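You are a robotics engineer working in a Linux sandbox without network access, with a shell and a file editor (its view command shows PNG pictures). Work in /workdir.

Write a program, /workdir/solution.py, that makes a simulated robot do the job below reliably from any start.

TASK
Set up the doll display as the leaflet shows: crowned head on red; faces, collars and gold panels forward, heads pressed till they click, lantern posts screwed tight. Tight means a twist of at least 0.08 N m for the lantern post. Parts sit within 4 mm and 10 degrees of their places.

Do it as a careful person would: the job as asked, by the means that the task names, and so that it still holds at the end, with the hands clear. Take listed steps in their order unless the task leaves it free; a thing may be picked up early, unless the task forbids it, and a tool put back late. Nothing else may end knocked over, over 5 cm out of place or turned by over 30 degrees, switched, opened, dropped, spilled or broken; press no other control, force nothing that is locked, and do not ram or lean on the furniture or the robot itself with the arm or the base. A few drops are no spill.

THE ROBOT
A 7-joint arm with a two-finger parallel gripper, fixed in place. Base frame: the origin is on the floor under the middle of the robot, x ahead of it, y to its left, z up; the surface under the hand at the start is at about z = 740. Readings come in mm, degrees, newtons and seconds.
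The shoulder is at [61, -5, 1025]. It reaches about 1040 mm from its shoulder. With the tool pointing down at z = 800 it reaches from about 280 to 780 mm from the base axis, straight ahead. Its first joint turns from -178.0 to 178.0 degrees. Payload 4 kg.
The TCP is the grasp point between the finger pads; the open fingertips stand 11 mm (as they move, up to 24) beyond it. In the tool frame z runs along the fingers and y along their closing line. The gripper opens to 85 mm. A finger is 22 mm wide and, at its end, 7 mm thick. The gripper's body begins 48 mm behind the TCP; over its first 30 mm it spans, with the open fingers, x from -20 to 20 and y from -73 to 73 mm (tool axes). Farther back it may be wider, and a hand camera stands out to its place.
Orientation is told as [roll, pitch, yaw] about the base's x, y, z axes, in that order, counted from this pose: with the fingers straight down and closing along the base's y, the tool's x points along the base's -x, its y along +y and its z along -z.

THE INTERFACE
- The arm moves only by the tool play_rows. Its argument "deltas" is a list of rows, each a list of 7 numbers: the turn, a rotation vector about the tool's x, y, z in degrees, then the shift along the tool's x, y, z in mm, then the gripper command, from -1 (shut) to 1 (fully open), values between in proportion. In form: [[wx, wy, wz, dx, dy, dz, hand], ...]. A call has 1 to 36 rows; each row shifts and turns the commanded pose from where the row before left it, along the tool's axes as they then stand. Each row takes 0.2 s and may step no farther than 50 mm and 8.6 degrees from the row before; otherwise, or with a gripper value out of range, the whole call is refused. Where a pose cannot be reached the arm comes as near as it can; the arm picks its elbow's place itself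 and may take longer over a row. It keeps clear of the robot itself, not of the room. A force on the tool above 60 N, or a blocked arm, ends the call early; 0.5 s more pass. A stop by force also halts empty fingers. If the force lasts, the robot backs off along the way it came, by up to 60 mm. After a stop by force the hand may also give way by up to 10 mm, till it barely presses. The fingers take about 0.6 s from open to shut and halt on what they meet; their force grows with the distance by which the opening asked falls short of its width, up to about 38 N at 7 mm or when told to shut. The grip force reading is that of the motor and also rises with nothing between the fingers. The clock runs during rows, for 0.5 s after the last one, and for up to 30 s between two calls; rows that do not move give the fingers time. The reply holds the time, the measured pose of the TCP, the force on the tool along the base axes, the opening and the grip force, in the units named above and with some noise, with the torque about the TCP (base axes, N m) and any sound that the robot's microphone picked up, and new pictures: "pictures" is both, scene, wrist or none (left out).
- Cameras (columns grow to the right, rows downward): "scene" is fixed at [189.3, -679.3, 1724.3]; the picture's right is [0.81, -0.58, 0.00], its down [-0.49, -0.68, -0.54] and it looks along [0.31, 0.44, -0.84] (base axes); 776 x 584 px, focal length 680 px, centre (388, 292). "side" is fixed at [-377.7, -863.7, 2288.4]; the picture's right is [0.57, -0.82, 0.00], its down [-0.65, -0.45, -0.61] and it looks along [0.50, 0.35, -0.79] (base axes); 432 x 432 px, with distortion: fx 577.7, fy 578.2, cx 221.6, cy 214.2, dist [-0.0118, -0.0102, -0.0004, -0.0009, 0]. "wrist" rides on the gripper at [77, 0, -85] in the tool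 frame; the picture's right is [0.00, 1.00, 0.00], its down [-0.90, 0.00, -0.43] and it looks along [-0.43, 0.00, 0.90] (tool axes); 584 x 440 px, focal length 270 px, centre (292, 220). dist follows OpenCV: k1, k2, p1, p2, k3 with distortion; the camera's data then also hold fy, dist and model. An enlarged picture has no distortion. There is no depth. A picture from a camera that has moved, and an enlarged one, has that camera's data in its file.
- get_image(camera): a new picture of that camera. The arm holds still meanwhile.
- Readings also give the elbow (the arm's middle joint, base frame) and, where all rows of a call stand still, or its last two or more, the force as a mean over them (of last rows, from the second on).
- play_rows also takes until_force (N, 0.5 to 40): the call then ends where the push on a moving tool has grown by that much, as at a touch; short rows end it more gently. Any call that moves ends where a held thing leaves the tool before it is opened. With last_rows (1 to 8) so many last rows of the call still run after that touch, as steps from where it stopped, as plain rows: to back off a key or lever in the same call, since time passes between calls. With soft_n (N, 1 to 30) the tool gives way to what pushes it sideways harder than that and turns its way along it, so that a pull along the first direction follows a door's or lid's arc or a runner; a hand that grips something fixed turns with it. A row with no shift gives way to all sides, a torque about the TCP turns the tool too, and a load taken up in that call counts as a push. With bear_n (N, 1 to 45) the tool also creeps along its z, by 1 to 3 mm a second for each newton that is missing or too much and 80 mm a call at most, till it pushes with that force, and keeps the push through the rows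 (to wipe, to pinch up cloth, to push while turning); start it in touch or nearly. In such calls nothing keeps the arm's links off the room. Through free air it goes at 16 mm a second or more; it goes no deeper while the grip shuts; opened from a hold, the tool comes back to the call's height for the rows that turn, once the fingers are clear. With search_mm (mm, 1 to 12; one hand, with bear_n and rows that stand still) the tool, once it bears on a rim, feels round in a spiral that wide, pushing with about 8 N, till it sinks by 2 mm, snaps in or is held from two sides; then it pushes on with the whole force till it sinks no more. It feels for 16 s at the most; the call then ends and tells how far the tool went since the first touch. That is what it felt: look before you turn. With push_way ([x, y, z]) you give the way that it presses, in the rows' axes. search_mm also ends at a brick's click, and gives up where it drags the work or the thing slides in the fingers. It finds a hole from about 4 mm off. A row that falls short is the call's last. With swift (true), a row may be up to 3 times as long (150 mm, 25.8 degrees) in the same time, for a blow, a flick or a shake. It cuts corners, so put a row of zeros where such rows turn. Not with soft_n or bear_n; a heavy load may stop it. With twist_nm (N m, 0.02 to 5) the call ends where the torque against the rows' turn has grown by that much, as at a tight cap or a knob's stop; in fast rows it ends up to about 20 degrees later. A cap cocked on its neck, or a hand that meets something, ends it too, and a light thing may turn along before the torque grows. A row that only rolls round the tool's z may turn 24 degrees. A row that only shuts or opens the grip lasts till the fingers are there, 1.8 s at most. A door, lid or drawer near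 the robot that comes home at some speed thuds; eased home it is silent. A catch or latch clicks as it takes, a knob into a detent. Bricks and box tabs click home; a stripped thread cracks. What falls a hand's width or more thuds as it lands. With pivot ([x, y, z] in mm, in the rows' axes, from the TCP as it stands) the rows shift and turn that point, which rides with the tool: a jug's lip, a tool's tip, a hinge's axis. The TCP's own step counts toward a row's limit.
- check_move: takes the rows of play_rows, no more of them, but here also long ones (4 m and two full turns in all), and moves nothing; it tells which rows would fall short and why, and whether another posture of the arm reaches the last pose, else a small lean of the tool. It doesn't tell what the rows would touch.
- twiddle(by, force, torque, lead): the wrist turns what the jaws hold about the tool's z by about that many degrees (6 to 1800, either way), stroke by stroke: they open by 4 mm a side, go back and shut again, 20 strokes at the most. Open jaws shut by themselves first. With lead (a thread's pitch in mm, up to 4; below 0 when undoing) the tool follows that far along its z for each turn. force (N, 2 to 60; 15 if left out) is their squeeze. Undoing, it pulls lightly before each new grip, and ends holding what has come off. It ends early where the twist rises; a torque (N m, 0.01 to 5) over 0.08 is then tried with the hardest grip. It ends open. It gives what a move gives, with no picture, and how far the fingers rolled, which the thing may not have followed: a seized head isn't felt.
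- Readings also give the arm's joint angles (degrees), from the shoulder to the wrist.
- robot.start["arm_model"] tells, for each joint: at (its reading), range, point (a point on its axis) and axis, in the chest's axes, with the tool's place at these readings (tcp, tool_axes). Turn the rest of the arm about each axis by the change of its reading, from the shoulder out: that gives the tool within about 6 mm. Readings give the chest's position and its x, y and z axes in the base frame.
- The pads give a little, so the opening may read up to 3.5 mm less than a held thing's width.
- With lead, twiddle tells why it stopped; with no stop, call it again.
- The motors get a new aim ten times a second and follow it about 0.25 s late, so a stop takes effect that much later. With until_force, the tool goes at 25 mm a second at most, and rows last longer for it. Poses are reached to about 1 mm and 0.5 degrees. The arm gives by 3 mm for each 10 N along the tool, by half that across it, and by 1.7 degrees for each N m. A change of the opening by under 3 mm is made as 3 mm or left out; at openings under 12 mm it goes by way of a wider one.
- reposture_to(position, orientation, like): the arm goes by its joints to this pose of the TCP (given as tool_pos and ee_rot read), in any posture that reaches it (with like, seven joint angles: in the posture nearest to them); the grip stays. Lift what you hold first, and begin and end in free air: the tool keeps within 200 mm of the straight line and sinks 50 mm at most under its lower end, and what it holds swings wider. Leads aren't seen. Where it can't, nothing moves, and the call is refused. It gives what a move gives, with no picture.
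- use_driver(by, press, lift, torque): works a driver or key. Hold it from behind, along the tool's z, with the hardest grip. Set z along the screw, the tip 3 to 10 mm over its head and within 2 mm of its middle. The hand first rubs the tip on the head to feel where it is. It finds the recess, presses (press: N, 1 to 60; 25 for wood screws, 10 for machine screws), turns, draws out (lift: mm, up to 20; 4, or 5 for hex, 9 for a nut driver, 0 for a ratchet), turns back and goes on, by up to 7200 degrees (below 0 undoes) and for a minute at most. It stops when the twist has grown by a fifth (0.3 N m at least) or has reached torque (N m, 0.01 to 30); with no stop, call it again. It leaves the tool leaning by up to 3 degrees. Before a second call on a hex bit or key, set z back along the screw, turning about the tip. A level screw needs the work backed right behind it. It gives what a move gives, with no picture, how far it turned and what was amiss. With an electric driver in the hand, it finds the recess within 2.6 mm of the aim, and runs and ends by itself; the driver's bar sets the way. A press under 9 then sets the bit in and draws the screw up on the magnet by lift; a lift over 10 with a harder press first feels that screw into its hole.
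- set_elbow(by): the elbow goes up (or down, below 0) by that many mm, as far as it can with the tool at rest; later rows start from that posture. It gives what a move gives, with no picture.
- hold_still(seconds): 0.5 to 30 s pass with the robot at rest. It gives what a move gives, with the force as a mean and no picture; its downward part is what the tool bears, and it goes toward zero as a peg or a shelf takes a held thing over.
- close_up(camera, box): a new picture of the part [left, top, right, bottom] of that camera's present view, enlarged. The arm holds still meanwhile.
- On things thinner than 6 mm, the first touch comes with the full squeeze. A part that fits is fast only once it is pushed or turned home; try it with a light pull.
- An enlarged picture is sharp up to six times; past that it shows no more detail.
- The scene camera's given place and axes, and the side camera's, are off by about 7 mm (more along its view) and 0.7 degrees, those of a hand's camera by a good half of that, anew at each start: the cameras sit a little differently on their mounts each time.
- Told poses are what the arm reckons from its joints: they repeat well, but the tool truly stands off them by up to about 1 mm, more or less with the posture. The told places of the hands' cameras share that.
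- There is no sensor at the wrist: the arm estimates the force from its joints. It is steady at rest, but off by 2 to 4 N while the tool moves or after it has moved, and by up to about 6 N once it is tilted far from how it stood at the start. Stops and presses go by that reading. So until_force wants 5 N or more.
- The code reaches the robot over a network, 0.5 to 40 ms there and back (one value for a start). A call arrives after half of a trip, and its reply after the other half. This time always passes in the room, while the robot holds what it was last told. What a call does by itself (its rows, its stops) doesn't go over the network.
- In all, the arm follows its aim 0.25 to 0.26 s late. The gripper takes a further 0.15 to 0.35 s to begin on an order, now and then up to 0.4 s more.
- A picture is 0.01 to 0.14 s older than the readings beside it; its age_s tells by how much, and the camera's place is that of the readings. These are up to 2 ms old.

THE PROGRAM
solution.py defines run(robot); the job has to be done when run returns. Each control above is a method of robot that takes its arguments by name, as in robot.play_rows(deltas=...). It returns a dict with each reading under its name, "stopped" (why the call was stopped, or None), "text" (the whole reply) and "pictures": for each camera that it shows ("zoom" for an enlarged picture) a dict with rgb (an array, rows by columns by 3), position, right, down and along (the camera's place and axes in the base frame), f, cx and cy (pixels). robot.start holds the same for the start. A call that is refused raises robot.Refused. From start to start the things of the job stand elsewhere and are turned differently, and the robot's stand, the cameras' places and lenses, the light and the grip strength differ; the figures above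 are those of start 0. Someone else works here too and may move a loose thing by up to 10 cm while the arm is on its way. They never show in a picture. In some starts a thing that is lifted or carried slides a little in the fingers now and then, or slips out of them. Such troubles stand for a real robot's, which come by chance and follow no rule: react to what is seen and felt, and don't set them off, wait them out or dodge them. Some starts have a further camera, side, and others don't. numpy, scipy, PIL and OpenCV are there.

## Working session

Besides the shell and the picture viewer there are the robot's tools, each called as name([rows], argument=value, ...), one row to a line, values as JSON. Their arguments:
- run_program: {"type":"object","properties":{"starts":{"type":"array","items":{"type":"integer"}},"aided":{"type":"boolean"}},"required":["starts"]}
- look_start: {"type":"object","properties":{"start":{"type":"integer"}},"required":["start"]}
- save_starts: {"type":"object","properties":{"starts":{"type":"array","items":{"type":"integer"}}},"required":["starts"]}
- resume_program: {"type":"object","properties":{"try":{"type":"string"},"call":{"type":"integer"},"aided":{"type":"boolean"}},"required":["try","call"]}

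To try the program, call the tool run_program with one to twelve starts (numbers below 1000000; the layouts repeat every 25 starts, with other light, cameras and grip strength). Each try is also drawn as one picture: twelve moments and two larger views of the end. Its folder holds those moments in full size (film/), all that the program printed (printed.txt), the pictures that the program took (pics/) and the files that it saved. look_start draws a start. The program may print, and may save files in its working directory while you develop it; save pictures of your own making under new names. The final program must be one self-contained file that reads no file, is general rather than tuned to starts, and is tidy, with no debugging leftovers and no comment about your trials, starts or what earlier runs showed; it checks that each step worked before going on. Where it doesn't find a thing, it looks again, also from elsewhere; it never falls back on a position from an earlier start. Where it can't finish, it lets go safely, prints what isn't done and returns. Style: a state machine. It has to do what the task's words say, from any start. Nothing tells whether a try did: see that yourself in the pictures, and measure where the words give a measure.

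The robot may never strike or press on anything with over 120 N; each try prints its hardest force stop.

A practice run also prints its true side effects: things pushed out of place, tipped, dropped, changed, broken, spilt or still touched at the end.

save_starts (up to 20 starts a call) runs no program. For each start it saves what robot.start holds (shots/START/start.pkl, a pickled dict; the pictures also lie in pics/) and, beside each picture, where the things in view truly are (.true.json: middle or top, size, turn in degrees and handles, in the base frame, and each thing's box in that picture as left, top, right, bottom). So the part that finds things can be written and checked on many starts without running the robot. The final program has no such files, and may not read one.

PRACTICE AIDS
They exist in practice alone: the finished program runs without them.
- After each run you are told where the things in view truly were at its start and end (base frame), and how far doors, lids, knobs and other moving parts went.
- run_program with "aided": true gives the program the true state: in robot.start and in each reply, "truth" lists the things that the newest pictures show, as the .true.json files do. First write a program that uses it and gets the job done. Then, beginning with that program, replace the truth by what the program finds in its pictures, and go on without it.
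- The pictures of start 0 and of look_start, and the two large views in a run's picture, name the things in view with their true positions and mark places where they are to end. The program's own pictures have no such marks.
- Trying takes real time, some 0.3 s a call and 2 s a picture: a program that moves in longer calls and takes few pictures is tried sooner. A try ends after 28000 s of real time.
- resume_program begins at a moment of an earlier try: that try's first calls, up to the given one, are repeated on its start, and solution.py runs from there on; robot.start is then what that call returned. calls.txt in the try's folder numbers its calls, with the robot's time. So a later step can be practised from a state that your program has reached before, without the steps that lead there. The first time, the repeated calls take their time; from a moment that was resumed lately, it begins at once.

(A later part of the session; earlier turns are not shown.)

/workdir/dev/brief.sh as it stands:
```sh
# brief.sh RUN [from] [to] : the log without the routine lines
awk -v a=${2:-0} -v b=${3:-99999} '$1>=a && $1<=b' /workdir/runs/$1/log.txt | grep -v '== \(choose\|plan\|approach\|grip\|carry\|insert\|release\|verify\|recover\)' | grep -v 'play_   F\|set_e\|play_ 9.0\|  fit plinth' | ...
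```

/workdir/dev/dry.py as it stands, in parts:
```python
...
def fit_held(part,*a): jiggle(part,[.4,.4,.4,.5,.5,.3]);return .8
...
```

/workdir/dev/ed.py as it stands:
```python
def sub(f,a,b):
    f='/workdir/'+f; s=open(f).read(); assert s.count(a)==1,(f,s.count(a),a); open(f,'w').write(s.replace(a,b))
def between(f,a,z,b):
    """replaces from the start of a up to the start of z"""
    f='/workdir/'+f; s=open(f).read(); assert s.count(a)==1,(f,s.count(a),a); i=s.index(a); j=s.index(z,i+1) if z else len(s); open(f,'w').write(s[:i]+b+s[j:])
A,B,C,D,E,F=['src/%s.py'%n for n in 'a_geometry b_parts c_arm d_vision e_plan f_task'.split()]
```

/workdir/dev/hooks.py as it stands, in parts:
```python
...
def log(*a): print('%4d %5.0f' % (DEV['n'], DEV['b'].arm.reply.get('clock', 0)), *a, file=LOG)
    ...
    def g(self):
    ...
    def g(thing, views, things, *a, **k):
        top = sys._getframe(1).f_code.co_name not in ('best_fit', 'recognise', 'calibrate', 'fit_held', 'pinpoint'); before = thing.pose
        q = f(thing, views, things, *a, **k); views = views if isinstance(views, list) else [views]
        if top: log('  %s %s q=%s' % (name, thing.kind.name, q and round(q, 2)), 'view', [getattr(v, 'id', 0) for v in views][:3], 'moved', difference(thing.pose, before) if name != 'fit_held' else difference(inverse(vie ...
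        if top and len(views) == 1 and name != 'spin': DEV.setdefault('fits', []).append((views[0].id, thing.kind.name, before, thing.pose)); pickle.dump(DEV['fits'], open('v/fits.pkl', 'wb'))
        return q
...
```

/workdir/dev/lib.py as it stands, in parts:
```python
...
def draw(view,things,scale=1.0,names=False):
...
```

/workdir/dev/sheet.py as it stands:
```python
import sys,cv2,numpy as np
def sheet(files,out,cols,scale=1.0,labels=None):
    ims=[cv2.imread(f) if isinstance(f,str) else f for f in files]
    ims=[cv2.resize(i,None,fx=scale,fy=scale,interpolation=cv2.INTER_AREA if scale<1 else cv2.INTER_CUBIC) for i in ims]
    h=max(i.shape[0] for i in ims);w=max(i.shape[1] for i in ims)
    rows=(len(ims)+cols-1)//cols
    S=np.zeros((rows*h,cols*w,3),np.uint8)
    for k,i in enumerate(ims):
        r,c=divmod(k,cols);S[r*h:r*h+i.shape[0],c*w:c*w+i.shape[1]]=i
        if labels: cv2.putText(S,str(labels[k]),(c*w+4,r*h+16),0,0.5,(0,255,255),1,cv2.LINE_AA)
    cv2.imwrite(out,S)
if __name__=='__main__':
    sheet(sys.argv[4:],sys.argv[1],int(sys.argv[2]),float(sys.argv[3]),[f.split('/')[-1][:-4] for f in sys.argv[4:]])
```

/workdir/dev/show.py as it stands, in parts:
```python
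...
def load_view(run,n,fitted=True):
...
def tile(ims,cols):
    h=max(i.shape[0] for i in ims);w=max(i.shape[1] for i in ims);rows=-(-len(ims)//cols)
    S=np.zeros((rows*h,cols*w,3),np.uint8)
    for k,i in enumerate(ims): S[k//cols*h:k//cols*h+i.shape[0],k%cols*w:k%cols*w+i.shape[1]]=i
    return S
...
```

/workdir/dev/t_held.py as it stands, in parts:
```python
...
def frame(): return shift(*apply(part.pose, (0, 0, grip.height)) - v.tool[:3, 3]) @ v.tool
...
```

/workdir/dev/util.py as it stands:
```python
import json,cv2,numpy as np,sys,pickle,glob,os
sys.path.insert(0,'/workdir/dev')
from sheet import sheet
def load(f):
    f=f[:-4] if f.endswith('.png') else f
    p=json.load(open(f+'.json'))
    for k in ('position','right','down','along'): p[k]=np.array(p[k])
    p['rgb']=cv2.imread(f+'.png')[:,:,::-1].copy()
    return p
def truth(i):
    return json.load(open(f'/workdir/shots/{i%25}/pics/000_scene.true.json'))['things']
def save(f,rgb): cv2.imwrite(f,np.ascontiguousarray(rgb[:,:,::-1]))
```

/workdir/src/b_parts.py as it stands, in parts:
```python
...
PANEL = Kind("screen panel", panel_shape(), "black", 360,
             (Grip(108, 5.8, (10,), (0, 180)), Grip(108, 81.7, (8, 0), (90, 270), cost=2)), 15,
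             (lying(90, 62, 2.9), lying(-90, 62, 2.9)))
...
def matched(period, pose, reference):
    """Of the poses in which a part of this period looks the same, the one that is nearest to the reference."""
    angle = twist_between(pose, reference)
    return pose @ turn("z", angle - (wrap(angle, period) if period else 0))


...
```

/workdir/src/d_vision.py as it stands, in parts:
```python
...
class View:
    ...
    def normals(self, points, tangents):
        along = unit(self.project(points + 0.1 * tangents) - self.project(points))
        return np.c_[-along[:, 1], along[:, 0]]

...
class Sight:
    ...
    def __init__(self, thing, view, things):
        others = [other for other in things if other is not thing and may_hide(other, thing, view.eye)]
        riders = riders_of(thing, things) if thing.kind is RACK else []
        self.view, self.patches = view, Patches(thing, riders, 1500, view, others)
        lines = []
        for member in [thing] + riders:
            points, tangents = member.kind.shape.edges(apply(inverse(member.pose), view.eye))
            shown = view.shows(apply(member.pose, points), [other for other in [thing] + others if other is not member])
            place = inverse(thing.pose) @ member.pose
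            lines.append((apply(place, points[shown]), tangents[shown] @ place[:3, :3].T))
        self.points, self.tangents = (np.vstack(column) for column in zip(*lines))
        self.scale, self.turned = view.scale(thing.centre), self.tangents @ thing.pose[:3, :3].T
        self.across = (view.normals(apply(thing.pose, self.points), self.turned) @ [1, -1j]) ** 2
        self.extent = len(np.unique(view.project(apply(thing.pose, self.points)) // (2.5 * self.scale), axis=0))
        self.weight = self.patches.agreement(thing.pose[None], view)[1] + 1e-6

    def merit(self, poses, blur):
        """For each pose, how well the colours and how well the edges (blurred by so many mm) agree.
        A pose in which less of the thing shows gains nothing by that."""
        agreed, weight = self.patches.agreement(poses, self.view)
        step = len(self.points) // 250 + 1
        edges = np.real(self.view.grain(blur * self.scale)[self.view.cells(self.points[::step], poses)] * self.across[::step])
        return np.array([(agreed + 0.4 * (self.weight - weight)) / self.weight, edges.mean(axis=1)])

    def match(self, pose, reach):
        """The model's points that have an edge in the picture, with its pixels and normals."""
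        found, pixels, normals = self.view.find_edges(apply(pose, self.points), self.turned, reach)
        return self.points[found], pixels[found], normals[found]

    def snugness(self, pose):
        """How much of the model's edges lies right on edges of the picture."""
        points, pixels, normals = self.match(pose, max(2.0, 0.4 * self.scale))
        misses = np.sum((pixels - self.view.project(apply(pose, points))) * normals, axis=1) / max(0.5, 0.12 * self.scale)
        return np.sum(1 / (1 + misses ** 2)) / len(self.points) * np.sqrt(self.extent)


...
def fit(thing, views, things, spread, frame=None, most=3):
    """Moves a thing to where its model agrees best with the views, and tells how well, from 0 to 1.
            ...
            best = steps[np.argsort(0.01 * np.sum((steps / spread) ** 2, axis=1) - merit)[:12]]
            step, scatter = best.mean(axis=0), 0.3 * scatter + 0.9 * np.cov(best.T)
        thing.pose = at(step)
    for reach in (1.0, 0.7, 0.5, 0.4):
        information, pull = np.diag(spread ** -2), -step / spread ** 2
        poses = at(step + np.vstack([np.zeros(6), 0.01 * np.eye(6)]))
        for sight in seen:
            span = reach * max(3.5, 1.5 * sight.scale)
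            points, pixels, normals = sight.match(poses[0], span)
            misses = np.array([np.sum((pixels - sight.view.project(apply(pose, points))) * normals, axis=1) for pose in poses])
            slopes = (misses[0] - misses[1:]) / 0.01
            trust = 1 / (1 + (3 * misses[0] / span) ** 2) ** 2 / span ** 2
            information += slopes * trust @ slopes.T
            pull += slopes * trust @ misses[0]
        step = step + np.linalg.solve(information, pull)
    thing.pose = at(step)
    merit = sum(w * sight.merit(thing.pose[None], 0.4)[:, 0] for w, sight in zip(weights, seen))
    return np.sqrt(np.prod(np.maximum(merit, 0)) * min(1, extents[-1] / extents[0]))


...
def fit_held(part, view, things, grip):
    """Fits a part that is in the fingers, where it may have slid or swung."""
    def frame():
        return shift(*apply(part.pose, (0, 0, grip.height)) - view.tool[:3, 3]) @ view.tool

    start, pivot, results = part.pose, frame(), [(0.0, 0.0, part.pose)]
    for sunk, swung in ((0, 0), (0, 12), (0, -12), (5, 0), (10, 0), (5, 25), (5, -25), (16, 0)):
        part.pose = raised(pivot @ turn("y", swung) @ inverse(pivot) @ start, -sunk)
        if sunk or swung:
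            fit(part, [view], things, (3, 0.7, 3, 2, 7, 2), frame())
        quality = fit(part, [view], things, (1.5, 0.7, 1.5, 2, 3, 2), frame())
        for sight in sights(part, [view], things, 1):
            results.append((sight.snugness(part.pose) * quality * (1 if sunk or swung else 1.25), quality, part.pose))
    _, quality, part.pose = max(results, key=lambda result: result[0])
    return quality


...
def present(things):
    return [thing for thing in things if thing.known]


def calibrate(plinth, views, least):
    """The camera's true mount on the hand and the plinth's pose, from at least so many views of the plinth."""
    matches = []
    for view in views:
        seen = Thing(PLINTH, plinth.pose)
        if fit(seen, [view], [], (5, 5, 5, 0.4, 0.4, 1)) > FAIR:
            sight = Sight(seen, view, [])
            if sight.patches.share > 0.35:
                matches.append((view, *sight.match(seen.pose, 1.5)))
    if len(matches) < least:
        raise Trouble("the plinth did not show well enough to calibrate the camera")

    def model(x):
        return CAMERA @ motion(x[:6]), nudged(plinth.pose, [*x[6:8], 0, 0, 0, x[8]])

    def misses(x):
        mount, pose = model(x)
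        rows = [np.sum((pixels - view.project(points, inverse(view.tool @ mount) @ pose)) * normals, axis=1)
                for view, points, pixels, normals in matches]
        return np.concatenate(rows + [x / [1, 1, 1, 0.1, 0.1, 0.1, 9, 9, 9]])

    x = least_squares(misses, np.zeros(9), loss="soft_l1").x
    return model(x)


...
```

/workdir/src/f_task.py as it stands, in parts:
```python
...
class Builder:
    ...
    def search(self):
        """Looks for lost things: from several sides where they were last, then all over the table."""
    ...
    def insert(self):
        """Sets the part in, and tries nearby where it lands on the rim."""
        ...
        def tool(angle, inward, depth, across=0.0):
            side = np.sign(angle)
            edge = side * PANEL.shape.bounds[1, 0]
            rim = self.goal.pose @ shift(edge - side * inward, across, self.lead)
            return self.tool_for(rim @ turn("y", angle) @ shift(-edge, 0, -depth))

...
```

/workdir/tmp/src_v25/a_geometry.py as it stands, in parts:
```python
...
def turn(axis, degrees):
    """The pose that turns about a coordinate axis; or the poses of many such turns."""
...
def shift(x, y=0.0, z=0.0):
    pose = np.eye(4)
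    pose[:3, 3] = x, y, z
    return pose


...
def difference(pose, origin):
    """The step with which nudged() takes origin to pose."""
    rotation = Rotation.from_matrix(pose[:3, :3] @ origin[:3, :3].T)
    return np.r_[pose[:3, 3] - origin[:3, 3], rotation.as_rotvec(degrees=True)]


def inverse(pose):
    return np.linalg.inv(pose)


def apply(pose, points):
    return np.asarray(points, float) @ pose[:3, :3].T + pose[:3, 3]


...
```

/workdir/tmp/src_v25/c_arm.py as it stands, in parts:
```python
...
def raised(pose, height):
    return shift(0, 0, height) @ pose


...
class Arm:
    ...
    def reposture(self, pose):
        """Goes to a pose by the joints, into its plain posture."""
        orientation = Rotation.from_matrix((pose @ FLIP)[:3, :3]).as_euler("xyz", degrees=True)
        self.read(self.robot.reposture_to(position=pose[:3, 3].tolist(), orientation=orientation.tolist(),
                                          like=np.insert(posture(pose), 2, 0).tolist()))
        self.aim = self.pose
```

```bash
cd /workdir
cat dev/lib.py | head -30; cat > dev/t_heldall.py <<'EOF'
"""t_heldall.py kindpattern part nparts [perturb]: fit_held on the first held picture after each grip"""
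from show import *
import re,glob,time
def cases(pat):
    out=[]
    for f in sorted(glob.glob('/workdir/runs/02[2-9]*/log.txt')+glob.glob('/workdir/runs/03*/log.txt')):
        first=False
        for l in open(f):
            if '== grip' in l: first=True
            if 'fit_held' in l:
                if first and re.search(pat,l): out.append((f.split('/')[-2],int(l.split()[0])))
                first=False
    return out
def setup(run,n):
    v,T=load_view(run,n,False);part=[t for t in T if isinstance(t.holder,FakeArm)][0]
    grip=min(part.kind.grips,key=lambda g:abs(g.width-v.gap-0.5)+0.05*abs((part.place@[0,0,g.height,1])[0]))
    return v,present(T),part,grip
if __name__=='__main__':
    k,K=int(sys.argv[2]),int(sys.argv[3]);pert=eval(sys.argv[4]) if len(sys.argv)>4 else [(0,0)]
    for run,n in cases(sys.argv[1])[k::K]:
        v,things,part,grip=setup(run,n);nom=part.pose;t=time.time();row=[]
        pivot=shift(*apply(nom,(0,0,grip.height))-v.tool[:3,3])@v.tool
        for sunk,swung in pert:
            part.pose=raised(pivot@turn('y',-swung)@inverse(pivot)@nom,sunk)
            q=fit_held(part,v,things,grip);d=difference(inverse(v.tool)@matched(part.kind.period,part.pose,nom),inverse(v.tool)@nom)
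            row.append('%.2f %5.1f %4.1f %5.1f %5.1f%s'%(q,*d[[0,1,2,4]],'*' if np.abs(d[:3]).max()>3 or np.abs(d[3:]).max()>5 else ' '))
        side=np.sign((inverse(nom)@v.pose)[0,3])*(inverse(nom)@v.pose)[0,3]
        print('%-12s %4d %-6s w%4.1f eye%4.0f |'%(run,n,part.kind.name[-6:],grip.width,side),' | '.join(row),flush=True)
EOF
cd dev; time (python t_heldall.py panel 0 2 > /tmp/h0 & python t_heldall.py panel 1 2 > /tmp/h1; wait); sort /tmp/h0 /tmp/h1
```

```text
import sys,time;sys.path.insert(0,'/workdir/dev')
from util import *
for f in sorted(glob.glob('/workdir/src/[a-e]_*.py')): exec(compile(open(f).read(),f,'exec'))
np.set_printoptions(precision=2,suppress=True,linewidth=170)
KN={'doll plinth':PLINTH,'screen panel':PANEL,'rush mat':MAT,'blue doll body':BLUE_BODY,'red doll body':RED_BODY,'tree tub':TUB,'green toy tree':GREEN_TREE,'pink toy tree':PINK_TREE,'lantern globe':GLOBE,'capped doll head':CAPPED_HEAD,'lantern post':POST}
def draw(view,things,scale=1.0,names=False):
    im=cv2.resize(view.rgb[:,:,::-1].astype(np.uint8),None,fx=scale,fy=scale,interpolation=cv2.INTER_CUBIC).copy()
    for t in things:
        if apply(view.local,t.centre)[2]<20: continue
        X=apply(t.pose,t.kind.shape.edges(apply(inverse(t.pose),view.eye))[0]);X=X[view.shows(X,[o for o in things if o is not t and may_hide(o,t,view.eye)])]
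        for p in (view.project(X)+.5)*scale-.5: cv2.circle(im,tuple(np.round(p*16).astype(int)),9,(255,255,0),-1,cv2.LINE_AA,4)
        if names and len(X): cv2.putText(im,t.kind.name[:7],tuple((view.project(t.centre)*scale+[10,-10]).astype(int)),0,0.4,(0,255,255),1,cv2.LINE_AA)
    return im
022_start3    434  panel w 5.8 eye  82 | 0.79  -0.3 -5.4  -0.2   0.1*
022_start3    454  panel w 5.8 eye  83 | 0.81   0.9 -1.0  -0.2   0.7 
022_start3    474  panel w 5.8 eye  82 | 0.82   0.9  0.6  -0.1   0.5 
025_start0    452  panel w 5.8 eye  77 | 0.74   1.9  0.6  -0.2   0.7 
025_start0    471  panel w 5.8 eye  77 | 0.74   0.0  0.5   0.4   0.1 
025_start0    491  panel w 5.8 eye  78 | 0.82  -7.7  0.9  10.5  -3.0*
025_start27   502  panel w 5.8 eye  49 | 0.83 -18.3  1.2   0.5  -7.9*
025_start31   495  panel w 5.8 eye  59 | 0.77  -1.8  0.3  -0.5  -1.1 
025_start31   516  panel w 5.8 eye  44 | 0.66  -2.8  0.3  -0.9  -1.6 
025_start31   541  panel w 5.8 eye  73 | 0.72  -4.5  0.6  -0.2  -2.5*
025_start39   510  panel w 5.8 eye  63 | 0.77  -1.6 -3.6  -0.5  -0.9*
025_start39   530  panel w 5.8 eye  49 | 0.73   1.2 -1.6   7.0   1.3*
025_start39   550  panel w 5.8 eye  74 | 0.58 -37.1 -1.7  -0.7 -21.4*
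025_start44   500  panel w 5.8 eye  73 | 0.69  -3.1 -0.0   0.0  -1.7*
025_start44   519  panel w 5.8 eye  59 | 0.70   0.5 -0.5  -0.1   0.2 
025_start44   539  panel w 5.8 eye  72 | 0.63  -3.9  3.4   0.3  -2.1*
025_start48   706  panel w81.7 eye   3 | 0.80   0.2  0.1   1.2   0.3 
025_start48   728  panel w 5.8 eye 115 | 0.86  14.8  0.7  -6.6   7.5*
025_start48   777  panel w 5.8 eye  74 | 0.73  -0.8 -0.1   0.1  -0.2 
025_start48   816  panel w 5.8 eye  75 | 0.83 -38.0 -1.1  -3.2 -21.6*
027_start27   455  panel w 5.8 eye  49 | 0.72  -0.8  0.6   0.4  -0.5 
027_start27   476  panel w 5.8 eye  63 | 0.74  -1.8  0.7  -0.2  -1.3 
027_start27   497  panel w 5.8 eye  75 | 0.58  -3.3  0.6  15.6  -2.6*
028_start32   584  panel w81.7 eye   4 | 0.71   0.1  1.0   0.1   0.1 
028_start32   605  panel w 5.8 eye  78 | 0.44  -1.6  0.1   0.1  -0.5 
028_start36   476  panel w 5.8 eye  72 | 0.79  -2.7 -0.8   1.1  -0.8 
028_start36   498  panel w 5.8 eye  71 | 0.76  -0.6 -0.8   0.3  -0.1 
028_start36   560  panel w 5.8 eye  72 | 0.63  -0.7  0.3   0.1  -0.3 
028_start36   583  panel w 5.8 eye  72 | 0.80  -0.5 -0.4   0.0  -0.1 
028_start45   471  panel w 5.8 eye  76 | 0.74   0.2 -0.6  -0.1   0.1 
028_start45   493  panel w 5.8 eye  76 | 0.74  -6.3 -1.4   8.4  -2.1*
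028_start45   518  panel w 5.8 eye  76 | 0.81 -45.1 -1.6  -5.2 -25.0*
028_start46   537  panel w 5.8 eye  15 | 0.76   0.8 -3.8   0.5   0.6*
028_start46   606  panel w 5.8 eye 122 | 0.76   0.1  0.1  -0.5  -0.0 
028_start46   629  panel w 5.8 eye  49 | 0.75  -0.2 -0.0   0.2   0.0 
028_start46   651  panel w 5.8 eye  79 | 0.73  -1.6 -0.7   0.1  -0.7 
028_start47   508  panel w 5.8 eye  52 | 0.79 -23.2 -1.6  -7.2 -11.0*
028_start47   532  panel w 5.8 eye  67 | 0.73  -5.3 -1.7   0.1  -2.7*
028_start47   556  panel w 5.8 eye  81 | 0.77  -4.8 -1.4   0.7  -2.8*
028_start49   566  panel w 5.8 eye  81 | 0.72   1.1 -0.1   0.5  -0.1 
028_start49   589  panel w 5.8 eye  81 | 0.70  -0.2 -0.3  -0.2   0.0 
028_start49   611  panel w 5.8 eye  80 | 0.84 -46.0 -1.2  -5.6 -26.5*
028_start65   549  panel w81.7 eye   1 | 0.84  -1.0 -0.9   1.2  -0.3 
028_start65   573  panel w81.7 eye   1 | 0.84  -0.9 -0.4   1.4  -0.2 
028_start65   598  panel w81.7 eye   1 | 0.84  -0.7 -0.2   1.3  -0.3 
real	0m15.435s
user	0m30.365s
sys	0m0.193s
```

```bash
cd /workdir && cp -r src tmp/src_v28 && python - <<'EOF'
import sys;sys.path.insert(0,'dev')
from ed import *
sub(D,"""        self.extent = len(""","""        ways = (np.angle(self.across, deg=True) + 382.5).astype(int) // 45 % 8
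        self.worths = 1 / (np.bincount(ways)[ways] + 0.05 * len(ways))      # rare directions tell most
        self.worths *= len(ways) / (self.worths.sum() + 1e-9)
        self.extent = len(""")
sub(D,"edges.mean(axis=1)])","np.average(edges, 1, self.worths[::step])])")
sub(D,"""        \"\"\"The model's points that have an edge in the picture, with its pixels and normals.\"\"\"""","""        \"\"\"The model's points that have an edge in the picture, with its pixels and normals, and their worths.\"\"\"""")
sub(D,"return self.points[found], pixels[found], normals[found]","return self.points[found], pixels[found], normals[found], self.worths[found]")
sub(D,"points, pixels, normals = self.match(pose, max(2.0","points, pixels, normals, worths = self.match(pose, max(2.0")
sub(D,"np.sum(1 / (1 + misses ** 2))","np.sum(worths / (1 + misses ** 2))")
sub(D,"points, pixels, normals = sight.match(poses[0], span)","points, pixels, normals, worths = sight.match(poses[0], span)")
sub(D,"trust = 1 / (1","trust = worths / (1")
sub(D,"*sight.match(seen.pose, 1.5)))","*sight.match(seen.pose, 1.5)[:3]))")
sub(D,"""            fit(part, [view], things, (3, 0.7, 3, 2, 7, 2), frame())
        quality = fit(part, [view], things, (1.5, 0.7, 1.5, 2, 3, 2), frame())""","""            fit(part, [view], things, (3, 0.7, 3, play, 7, play), frame())
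        quality = fit(part, [view], things, (1.5, 0.7, 1.5, play, 3, play), frame())""")
sub(D,"""    start, pivot, results = part.pose, frame(), [(0.0, 0.0, part.pose)]
""","""    start, pivot, results = part.pose, frame(), [(0.0, 0.0, part.pose)]
    play = 0.05 if grip is PANEL.grips[0] else 2
""")
EOF
cd dev; run(){ python t_heldall.py "$1" 0 2 "$2" > /tmp/h0 & python t_heldall.py "$1" 1 2 "$2" > /tmp/h1; wait; sort /tmp/h0 /tmp/h1; }; run panel "[(0,0),(6,0),(3,12),(3,-12)]"
```

```text
022_start3    434  panel w 5.8 eye  82 | 0.77  -0.6  0.4   0.1  -0.0  | 0.75   7.4  0.1  -3.8   2.5* | 0.78  -5.8  0.3   2.4  -1.7* | 0.76   7.4  0.3  -3.6   2.6*
022_start3    454  panel w 5.8 eye  83 | 0.77  -0.1  0.2   0.2   0.4  | 0.71   2.6  0.1  -4.1   0.6* | 0.78  -2.2  0.3   1.2  -0.3  | 0.80  -5.8  0.3   2.8  -1.4*
022_start3    474  panel w 5.8 eye  82 | 0.81   0.8  0.0  -0.1   0.5  | 0.78   6.7  0.2  -3.0   2.3* | 0.81   0.8  0.0  -0.1   0.5  | 0.81   0.8  0.0  -0.1   0.5 
025_start0    452  panel w 5.8 eye  77 | 0.75   0.4  0.4   0.5   0.2  | 0.80   4.3  0.1  -4.8   1.0* | 0.84   3.8  0.3  -1.1   1.4* | 0.86   0.4  0.5   0.5   0.2 
025_start0    471  panel w 5.8 eye  77 | 0.75   0.0  0.2   0.2   0.1  | 0.81   1.0 -0.7  -5.9  -0.3* | 0.85   0.0  0.2   0.5   0.3  | 0.85   0.0  0.2   0.5   0.3 
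025_start0    491  panel w 5.8 eye  78 | 0.81   2.6  0.2   0.1   1.3  | 0.81   0.4  0.2  -5.3  -0.5* | 0.80  -6.1  0.2  -2.6  -2.6* | 0.82   2.1  0.1  -3.1   0.6*
025_start27   502  panel w 5.8 eye  49 | 0.66   0.5 -0.2   0.6   0.3  | 0.64   2.3 -0.4  -5.4   0.1* | 0.75 -24.1 -0.2  -9.5 -15.6* | 0.74 -24.9 -0.2  -9.9 -16.1*
025_start31   495  panel w 5.8 eye  59 | 0.75   0.8  0.1  -0.4   0.3  | 0.82 -37.5 -0.5 -18.2 -26.0* | 0.72 -21.5 -0.5  -8.6 -10.6* | 0.76   1.3  0.0  -2.7   0.2 
025_start31   516  panel w 5.8 eye  44 | 0.63   0.9 -0.8  -0.1   0.0  | 0.69   2.5 -0.8  -5.9   0.0* | 0.62 -23.2  0.5 -11.9 -12.5* | 0.70   1.7 -1.0  -2.9  -0.0 
025_start31   541  panel w 5.8 eye  73 | 0.72  -0.1  0.1  -0.4  -0.1  | 0.77  -3.7 -0.1  -5.4  -2.3* | 0.77  -4.7  0.3   1.6  -1.6* | 0.79  -3.9  0.1   1.2  -1.4*
025_start39   510  panel w 5.8 eye  63 | 0.66   2.0 -0.2  -1.2   0.6  | 0.67   2.1 -0.2  -1.4   0.6  | 0.73 -44.0 -1.0 -23.0 -31.4* | 0.62   5.4 -0.1  -2.1   1.8*
025_start39   530  panel w 5.8 eye  49 | 0.71   0.4 -0.4  -0.2   0.1  | 0.71   1.9 -0.6  -5.4  -0.1* | 0.72   0.5 -0.5  -0.3   0.1  | 0.73   2.9 -0.7  -0.5   1.1 
025_start39   550  panel w 5.8 eye  74 | 0.52 -45.6 -0.0  -6.5 -28.0* | 0.55  36.3  0.1 -19.9  22.4* | 0.53 -43.6  0.0 -14.7 -28.0* | 0.45  19.1  0.2  -7.6  11.3*
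025_start44   500  panel w 5.8 eye  73 | 0.71   0.8  0.3  -0.1   0.4  | 0.66   1.6  0.2  -5.5  -0.1* | 0.74   0.8  0.1  -0.1   0.4  | 0.73   3.1  0.2  -1.1   1.2*
025_start44   519  panel w 5.8 eye  59 | 0.72   0.2 -0.0   0.1   0.1  | 0.71   1.3  0.0  -5.4  -0.2* | 0.62 -22.4  0.2  -8.2 -10.7* | 0.68   5.7  0.2  -1.5   2.2*
025_start44   539  panel w 5.8 eye  72 | 0.54  -9.0 -0.2   0.9  -5.0* | 0.58  -7.5 -0.1  -6.4  -3.9* | 0.68 -54.2 -0.2 -18.6 -34.9* | 0.63  -9.5  0.0   3.4  -3.2*
025_start48   706  panel w81.7 eye   3 | 0.79  -0.2 -0.2   0.7  -0.0  | 0.79   0.0 -0.2   1.6   0.4  | 0.74  -0.0 -0.9  -1.7  -0.5  | 0.79   0.1 -0.3   1.5   0.3 
025_start48   728  panel w 5.8 eye 115 | 0.82   0.0  0.7  -0.9   0.0  | 0.84  14.7  0.7  -6.5   7.5* | 0.82   0.4  0.8  -1.2   0.1  | 0.82  14.7  0.8  -6.5   7.5*
025_start48   777  panel w 5.8 eye  74 | 0.72   0.4  0.3  -0.4   0.2  | 0.73 -13.9 -0.1   5.1  -4.5* | 0.70   2.6  0.5  -1.3   0.9  | 0.74   0.2  0.2  -0.3   0.1 
025_start48   816  panel w 5.8 eye  75 | 0.58 -13.0  0.2  -1.3  -6.4* | 0.68 -29.0  0.4 -10.1 -18.5* | 0.73 -29.4  0.2  -2.1 -17.6* | 0.63 -20.7  0.3  12.0 -12.3*
027_start27   455  panel w 5.8 eye  49 | 0.73   0.0 -0.0   0.4  -0.1  | 0.68   1.6 -0.2  -5.0  -0.2* | 0.63 -17.6 -0.2  -9.1  -9.2* | 0.71   0.2 -0.1   0.4  -0.0 
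027_start27   476  panel w 5.8 eye  63 | 0.75  -1.2  0.2   0.3  -0.5  | 0.68   0.4  0.0  -5.5  -0.6* | 0.76  -1.0  0.3   0.5  -0.2  | 0.75  -1.3  0.4   0.6  -0.3 
027_start27   497  panel w 5.8 eye  75 | 0.38  -0.5  0.4   0.3  -0.2  | 0.45  -2.5  0.5  -5.8  -2.1* | 0.44 -10.6  0.6  -3.3  -6.9* | 0.45  -0.6  0.4  -0.2  -0.9 
028_start32   584  panel w81.7 eye   4 | 0.72   0.1  1.1   0.1   0.1  | 0.74  -0.1  1.0   0.5   0.2  | 0.74  -0.1  1.0   0.5   0.2  | 0.73  -0.1  1.0   0.5   0.2 
028_start32   605  panel w 5.8 eye  78 | 0.38  -3.8  0.2   1.5  -1.1* | 0.35  -4.3  0.3  -5.6  -2.6* | 0.44  -4.8  0.3   2.0  -1.5* | 0.38   5.7  0.4  -2.7   1.9*
028_start36   476  panel w 5.8 eye  72 | 0.75   0.3 -0.2  -0.0   0.5  | 0.66   1.5  0.2  -6.1  -0.0* | 0.75  -1.8 -0.4   0.9  -0.3  | 0.71   7.1  0.2  -3.1   2.8*
028_start36   498  panel w 5.8 eye  71 | 0.75  -1.0 -0.4   0.4  -0.2  | 0.76  -0.1 -0.4   0.0   0.1  | 0.75  -0.9 -0.4   0.4  -0.1  | 0.71   7.3  0.3  -3.1   2.9*
028_start36   560  panel w 5.8 eye  72 | 0.59  -0.2  0.2  -0.1  -0.1  | 0.57  -1.2  0.2   0.3  -0.5  | 0.57  -0.8  0.3   0.2  -0.3  | 0.54   6.9  0.2  -3.0   2.7*
028_start36   583  panel w 5.8 eye  72 | 0.79  -0.7  0.2   0.5   0.3  | 0.76   0.2  0.2  -6.0  -0.4* | 0.78  -0.7  0.2   0.5   0.3  | 0.78  -0.7  0.2   0.5   0.3 
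028_start45   471  panel w 5.8 eye  76 | 0.73   0.1  0.0   0.2   0.4  | 0.74   0.1  0.1   0.1   0.1  | 0.74   0.1  0.0   0.2   0.4  | 0.74   0.4  0.1   0.1   0.5 
028_start45   493  panel w 5.8 eye  76 | 0.75  -0.1 -0.3   5.8  -0.0* | 0.75  -0.1 -0.3   5.8  -0.0* | 0.75  -0.1 -0.3   5.8  -0.0* | 0.76  -0.1 -0.3   5.8  -0.0*
028_start45   518  panel w 5.8 eye  76 | 0.74  -0.8 -0.2   0.3   0.3  | 0.70   0.2 -0.2  -5.9  -0.4* | 0.74  -0.9 -0.1   0.3   0.3  | 0.74  -0.9 -0.3   0.3   0.3 
028_start46   537  panel w 5.8 eye  15 | 0.79   0.4  0.1   0.6   0.5  | 0.73   3.0  0.1  -4.7   0.9* | 0.74 -18.7  0.1 -16.8 -12.3* | 0.80 -18.2 -0.0 -12.0 -11.2*
028_start46   606  panel w 5.8 eye 122 | 0.78   0.2 -0.1  -0.6  -0.3  | 0.77   0.2 -0.1  -0.6  -0.3  | 0.77   0.2 -0.1  -0.6  -0.3  | 0.78   0.2 -0.1  -0.5  -0.3 
028_start46   629  panel w 5.8 eye  49 | 0.75   0.0 -0.0   0.2   0.1  | 0.73   1.6  0.1  -5.2  -0.0* | 0.75   0.0  0.0   0.2   0.1  | 0.69   0.9  0.1  -2.5   0.0 
028_start46   651  panel w 5.8 eye  79 | 0.71  -0.7 -0.2   0.4   0.3  | 0.64   0.4 -0.1  -5.7  -0.3* | 0.70  -0.7 -0.3   0.4   0.3  | 0.71  -0.7 -0.3   0.4   0.3 
028_start47   508  panel w 5.8 eye  52 | 0.71   0.0 -0.1  -0.1   0.1  | 0.64   1.7  0.1  -5.5  -0.1* | 0.73  -0.0 -0.1  -0.1   0.1  | 0.71  -0.0 -0.1  -0.1   0.1 
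028_start47   532  panel w 5.8 eye  67 | 0.70   0.1 -0.3  -0.2   0.2  | 0.65   1.4 -0.1  -5.6  -0.2* | 0.75  -0.4 -0.4  -0.1   0.1  | 0.75  -0.2 -0.4  -0.1   0.1 
028_start47   556  panel w 5.8 eye  81 | 0.70   0.5 -0.3  -0.3   0.3  | 0.68  -6.0 -0.5   2.5  -1.8* | 0.70   0.5 -0.3  -0.3   0.3  | 0.73  -7.5 -0.6   3.1  -2.2*
028_start49   566  panel w 5.8 eye  81 | 0.78   0.2 -0.4   5.8   0.4* | 0.77   0.2 -0.4   5.9   0.4* | 0.77   0.2 -0.4   5.8   0.4* | 0.78   0.2 -0.4   5.9   0.4*
028_start49   589  panel w 5.8 eye  81 | 0.65  -0.2 -0.1  -0.0   0.3  | 0.67  -0.9 -0.1  -5.5  -1.0* | 0.65  -0.2 -0.1  -0.0   0.3  | 0.62   4.7 -0.2  -2.3   1.8*
028_start49   611  panel w 5.8 eye  80 | 0.81  -2.5 -0.3   4.2  -1.1* | 0.74  -0.9 -0.4  -4.8  -2.0* | 0.81  -2.6 -0.2   4.2  -1.1* | 0.79  -2.6 -0.4   4.2  -1.1*
028_start65   549  panel w81.7 eye   1 | 0.85  -1.0 -0.9   1.2  -0.3  | 0.86  -1.1 -0.9   1.5  -0.3  | 0.85  -1.1 -0.9   1.5  -0.3  | 0.85  -1.1 -0.9   1.4  -0.3 
028_start65   573  panel w81.7 eye   1 | 0.86  -0.9 -0.4   1.4  -0.2  | 0.87  -0.9 -0.4   1.5  -0.2  | 0.86  -1.0 -0.4   1.7  -0.2  | 0.85  -1.0 -0.4   1.7  -0.2 
028_start65   598  panel w81.7 eye   1 | 0.85  -0.7 -0.1   1.3  -0.3  | 0.86  -0.8 -0.2   1.4  -0.3  | 0.86  -0.8 -0.2   1.5  -0.3  | 0.86  -0.8 -0.2   1.6  -0.3 
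```

```bash
cd /workdir/dev && sed -i "s#for f in sorted(glob.glob('/workdir/src/\[a-e\]_\*.py'))#for f in sorted(glob.glob(os.environ.get('SRC','/workdir/src')+'/[a-e]_*.py'))#" lib.py && grep -n "import" util.py | head -3; sed -i "s#glob.glob('/workdir/runs/02\[2-9\]\*/log.txt')+#glob.glob('/workdir/runs/02[89]*/log.txt')+#" t_heldall.py
P="[(0,0),(5,0),(3,11),(2,-17)]"; time (SRC=/workdir/tmp/src_v28 python t_heldall.py "tub|post|mat|body|head|globe|tree" 0 1 "$P" > /tmp/old & python t_heldall.py "tub|post|mat|body|head|globe|tree" 0 1 "$P" > /tmp/new; wait); for f in old new; do echo $f $(wc -l < /tmp/$f); awk -F'|' '{split($1,a," "); k=a[3]=="" ? "x" : $1; n=substr($1,19,6); c[n]++; for(i=2;i<=5;i++) if($i ~ /\*/) b[n,i]++} END{for(n in c) print "  ",n,c[n],b[n,2]+0,b[n,3]+0,b[n,4]+0,b[n,5]+0}' /tmp/$f | sort; done
```

```text
1:import json,cv2,numpy as np,sys,pickle,glob,os
3:from sheet import sheet
Still running in the background as job /tmp/bash_jobs.1000/5e379528545c (pid 7887).
```

```bash
cd /workdir && python - <<'EOF'
import re,glob,numpy as np,collections
for fn in ('pinpoint','fit_held'):
    Q=collections.defaultdict(list)
    for f in sorted(glob.glob('runs/02[58]*/log.txt')):
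        for l in open(f):
            m=re.search(fn+r' (.*) q=([0-9.]+)',l)
            if m: Q[m.group(1)].append(float(m.group(2)))
    for k,q in Q.items(): print(fn,k,len(q),np.sort(q)[:5],np.median(q))
EOF
wc -l /tmp/old /tmp/new
```

```text
pinpoint tub 28 [0.76 0.85 0.85 0.86 0.86] 0.88
pinpoint lantern post 47 [0.27 0.69 0.69 0.69 0.7 ] 0.73
pinpoint mat 32 [0.62 0.63 0.79 0.81 0.82] 0.84
pinpoint blue body 15 [0.81 0.84 0.84 0.84 0.88] 0.9
pinpoint red body 16 [0.88 0.88 0.9  0.9  0.91] 0.94
pinpoint capped head 26 [0.54 0.68 0.69 0.7  0.7 ] 0.735
pinpoint crowned head 44 [0.57 0.6  0.61 0.61 0.61] 0.78
pinpoint lantern globe 29 [0.45 0.56 0.64 0.66 0.67] 0.71
pinpoint green tree 14 [0.79 0.81 0.81 0.82 0.83] 0.845
pinpoint pink tree 14 [0.77 0.79 0.81 0.81 0.83] 0.85
pinpoint screen panel 42 [0.63 0.64 0.68 0.68 0.71] 0.83
fit_held tub 28 [0.76 0.78 0.78 0.79 0.81] 0.84
fit_held lantern post 38 [0.57 0.58 0.6  0.61 0.61] 0.665
fit_held mat 29 [0.67 0.76 0.78 0.81 0.83] 0.86
fit_held blue body 16 [0.84 0.85 0.86 0.86 0.86] 0.925
fit_held red body 14 [0.87 0.88 0.89 0.89 0.91] 0.925
fit_held capped head 16 [0.56 0.6  0.62 0.62 0.64] 0.67
fit_held crowned head 22 [0.59 0.59 0.64 0.65 0.65] 0.695
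fit_held lantern globe 39 [0.32 0.39 0.39 0.41 0.42] 0.53
fit_held green tree 16 [0.67 0.67 0.69 0.72 0.76] 0.78
fit_held pink tree 13 [0.56 0.59 0.59 0.64 0.65] 0.72
fit_held screen panel 90 [0.52 0.57 0.63 0.64 0.65] 0.77
  121 /tmp/old
  121 /tmp/new
  242 total
```

```bash
cat /tmp/bash_jobs.1000/5e379528545c/stdout | tail -24; echo; grep '\*' /tmp/new | cut -c1-170 | head -40
```

```text
1:import json,cv2,numpy as np,sys,pickle,glob,os
3:from sheet import sheet
old 124
    globe 16 2 2 2 2
   d body 8 0 0 0 0
   d head 22 0 1 0 0
   e body 8 0 0 0 1
   k tree 7 0 3 3 4
   mat    16 0 0 0 0
   n post 23 0 0 0 0
   n tree 8 1 6 7 7
   tub    16 0 0 0 0
new 124
    globe 16 2 2 2 2
   d body 8 0 0 0 1
   d head 22 0 1 0 0
   e body 8 0 0 0 0
   k tree 7 0 3 3 4
   mat    16 0 0 0 0
   n post 23 0 0 0 0
   n tree 8 1 4 7 7
   tub    16 0 0 0 0

028_start32   389 d head w29.4 eye  60 | 0.63   0.0 -0.4  -0.4  -0.2  | 0.59   1.6 -0.2  -3.1  -0.5* | 0.64   0.3 -0.4  -0.9  -0.4  | 0.65   0.2 -0.4  -0.8  -0.4 
028_start32   527 n tree w40.0 eye   4 | 0.82  -2.2  1.3  -9.4 -10.5* | 0.78  -2.2  1.3 -10.9 -12.1* | 0.80  -1.7  1.3 -10.1 -10.5* | 0.82  -2.2  1.3  -9.2 -10.4*
028_start32   547 n tree w40.0 eye   4 | 0.81  -1.0  0.6  -0.9  -0.1  | 0.81  15.2  0.7   4.9  20.0* | 0.83 -16.1  0.7 -14.3 -23.4* | 0.81  12.9  0.6   4.1  17.0*
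028_start34   322 d body w51.8 eye  40 | 0.95   0.4  0.0   1.0   1.6  | 0.95   1.0  0.2  -0.2   0.9  | 0.98   0.5  0.1   1.1   2.0  | 0.86   1.9  0.0   1.6   7.2*
028_start34   401  globe w42.0 eye  26 | 0.47  -4.4  0.3   5.5  -6.5* | 0.45  -7.2  0.1   8.4 -19.4* | 0.46  -6.9  0.2   8.2 -18.5* | 0.47  -6.4  0.2   7.7 -16.1*
028_start34   657  globe w42.0 eye  61 | 0.51   0.8  1.3   0.9  11.5* | 0.45   1.4  0.1  -3.3  -0.8* | 0.51   1.1  1.3   0.9  12.7* | 0.53  10.3  1.6  -4.0  45.1*
028_start36   439 n tree w40.0 eye  12 | 0.68  -0.2  0.5   0.0  -0.4  | 0.67   7.6  0.3  -0.5   8.7* | 0.65   7.6  0.3  -0.5   8.7* | 0.61  14.7  0.2  -2.3  17.0*
028_start36   459 k tree w40.0 eye  27 | 0.75  -0.5 -0.1   0.2  -0.6  | 0.71   5.2  0.5   0.7   6.0* | 0.73   5.2  0.5   0.7   6.0* | 0.71   5.2  0.5   0.7   6.0*
028_start45   433 n tree w40.0 eye  69 | 0.68  -0.3  0.1   0.3  -0.3  | 0.64  -0.3  0.1   0.4  -0.3  | 0.69  -8.9 -0.1  -1.0 -10.8* | 0.65  14.9 -0.4  -2.1  17.3*
028_start46   500 n tree w40.0 eye  49 | 0.77  -0.3 -0.2   0.4  -0.1  | 0.79  -0.5 -0.3   0.5  -0.1  | 0.76  -9.8 -0.2  -3.0 -11.7* | 0.75   5.1 -0.6   1.6   6.4*
028_start46   519 k tree w40.0 eye  79 | 0.72  -0.6 -0.2   0.3  -0.2  | 0.73  -0.7 -0.2   0.5  -0.1  | 0.69  -0.7 -0.2   0.3  -0.2  | 0.65  14.1 -0.3  -2.0  16.9*
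028_start47   490 k tree w40.0 eye  24 | 0.79  -0.1 -0.2   0.5  -0.1  | 0.76   5.5  0.1   1.7   6.6* | 0.76   5.5  0.1   1.7   6.6* | 0.76   5.5  0.1   1.7   6.6*
028_start49   530 n tree w40.0 eye  44 | 0.77  -0.2 -0.3   0.3  -0.1  | 0.75  -1.0 -0.3   0.2  -1.0  | 0.77 -17.6 -0.3  -8.4 -22.8* | 0.74   5.2  0.5   1.4   6.3*
028_start49   548 k tree w40.0 eye  30 | 0.74  -0.2 -0.3   0.2  -0.1  | 0.70  -8.3 -0.4  -2.8 -10.2* | 0.70 -26.5 -0.3 -17.0 -37.1* | 0.72   4.2 -1.0   1.2   5.2*
028_start65   489 n tree w40.0 eye   9 | 0.73  -0.1 -0.2  -0.0  -0.2  | 0.73   6.8  1.3   0.5   7.9* | 0.80  -9.1 -0.2  -2.0 -10.9* | 0.74   6.8  1.3   0.5   7.8*
```

```bash
cd /workdir && cp tmp/src_v28/d_vision.py src/d_vision.py && bash dev/brief.sh 028_start32 515 552 | cut -c1-120; python dev/show.py 028_start32 3 0.8 520r 527r 527 028_start45 493r 028_start49 566r 028_start45 471r 2>&1 | tail -1
```

```text
 515 822 fit lantern globe q=0.8 [-0.4 0 -0.2 0.1 -0.3 0 ]
 515 822 plan table w 40 gaps (62, 62) cost 1.1 tilt 4 4 cpu 0.1
 517 826 best_fit green tree q=0.71 [0.1 0.6 -0.1 0 0 -0.1]
 518 826 pinpoint green tree q=0.81 [-0.1 -0.1 -0.2 0 0 -0.1]
 527 840 fit_held green tree q=0.81 [-2.2 1.3 -9.9 -0.1 -11.1 -0.8]
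 527 840 plan table w 40 gaps (62, 62) cost 0.6 tilt 4 15 cpu 0.1
 531 846 fit_held green tree q=0.83 [0.1 0 0.7 0 0.9 0 ]
 534 848 7.0 [-0.4 -1. -0.8 0 -0.1 0 ] F [0.0, -0.8, 2.4] gap 39.6 
 536 852 plan plinth w 40 gaps (62, 62) cost 3.9 tilt 41 30 cpu 0.0
 538 855 best_fit green tree q=0.8 [0.9 -0.6 0 0 0 0 ]
 539 855 pinpoint green tree q=0.86 [0.3 -0.1 0.2 0 0 0.1]
 546 867 best_fit plinth q=0.74 [-0.9 -0.4 0 0 0 -0.1]
 547 867 fit_held green tree q=0.79 [-1. 0.6 -0.9 0 0 0 ]
 550 870 7.0 [-0.6 0 13.2 0 0 -0.4] F [-1.5, 0.6, 2.5] gap 39.6 
 551 872 7.0 [0. -0.1 -0.6 -0.1 0 -0.4] F [1.1, -1.5, 5.5] gap 39.6 
FileNotFoundError: [Errno 2] No such file or directory: '/workdir/runs/028_start32/v/0520.pkl'
```

```bash
cd /workdir && cat > dev/t_nom.py <<'EOF'
from t_heldall import *
ims=[]
for a in sys.argv[1:]:
    run,n=a.split(':');v,things,part,grip=setup(run,int(n));ims.append(draw(v,[part],0.9))
cv2.imwrite('/tmp/s.png',tile(ims,3))
EOF
cd dev && python t_nom.py 028_start45:493 028_start49:566 028_start45:471; cd ..; bash dev/brief.sh 028_start45 490 500 | cut -c1-120; bash dev/brief.sh 028_start49 565 573 | cut -c1-120
```

```text
 492 791 best_fit plinth q=0.71 [0.5 -0.5 0 0 0 -0.2]
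 493 791 fit_held screen panel q=0.66 [0.8 0 0.4 -0.2 -0.4 0 ]
 493 791 == slot_in screen panel
 496 794 7.0 [6.1 0.2 20.6 -0.1 -15.2 -0.3] F [-1.0, 1.0, -0.7] gap 6.1 
 498 800 7.0 [-1.2 0.6 5.5 0 -0.3 0.1] F [-0.6, 1.0, 1.2] gap 6.1 
 565 914 best_fit plinth q=0.72 [-0.1 0.5 0 0 0 -0.2]
 566 914 fit_held screen panel q=0.72 [1.1 -0.1 0.6 -0.1 -0.1 -0.1]
 566 914 == slot_in screen panel
 569 917 7.0 [5.1 -0.9 19.6 -0.2 -14.9 -0.3] F [0.6, 0.6, 0.5] gap 6.1 
 571 923 7.0 [0.6 -0.4 5.7 0 -0.5 -0.2] F [1.1, -0.1, 0.0] gap 6.1 
```

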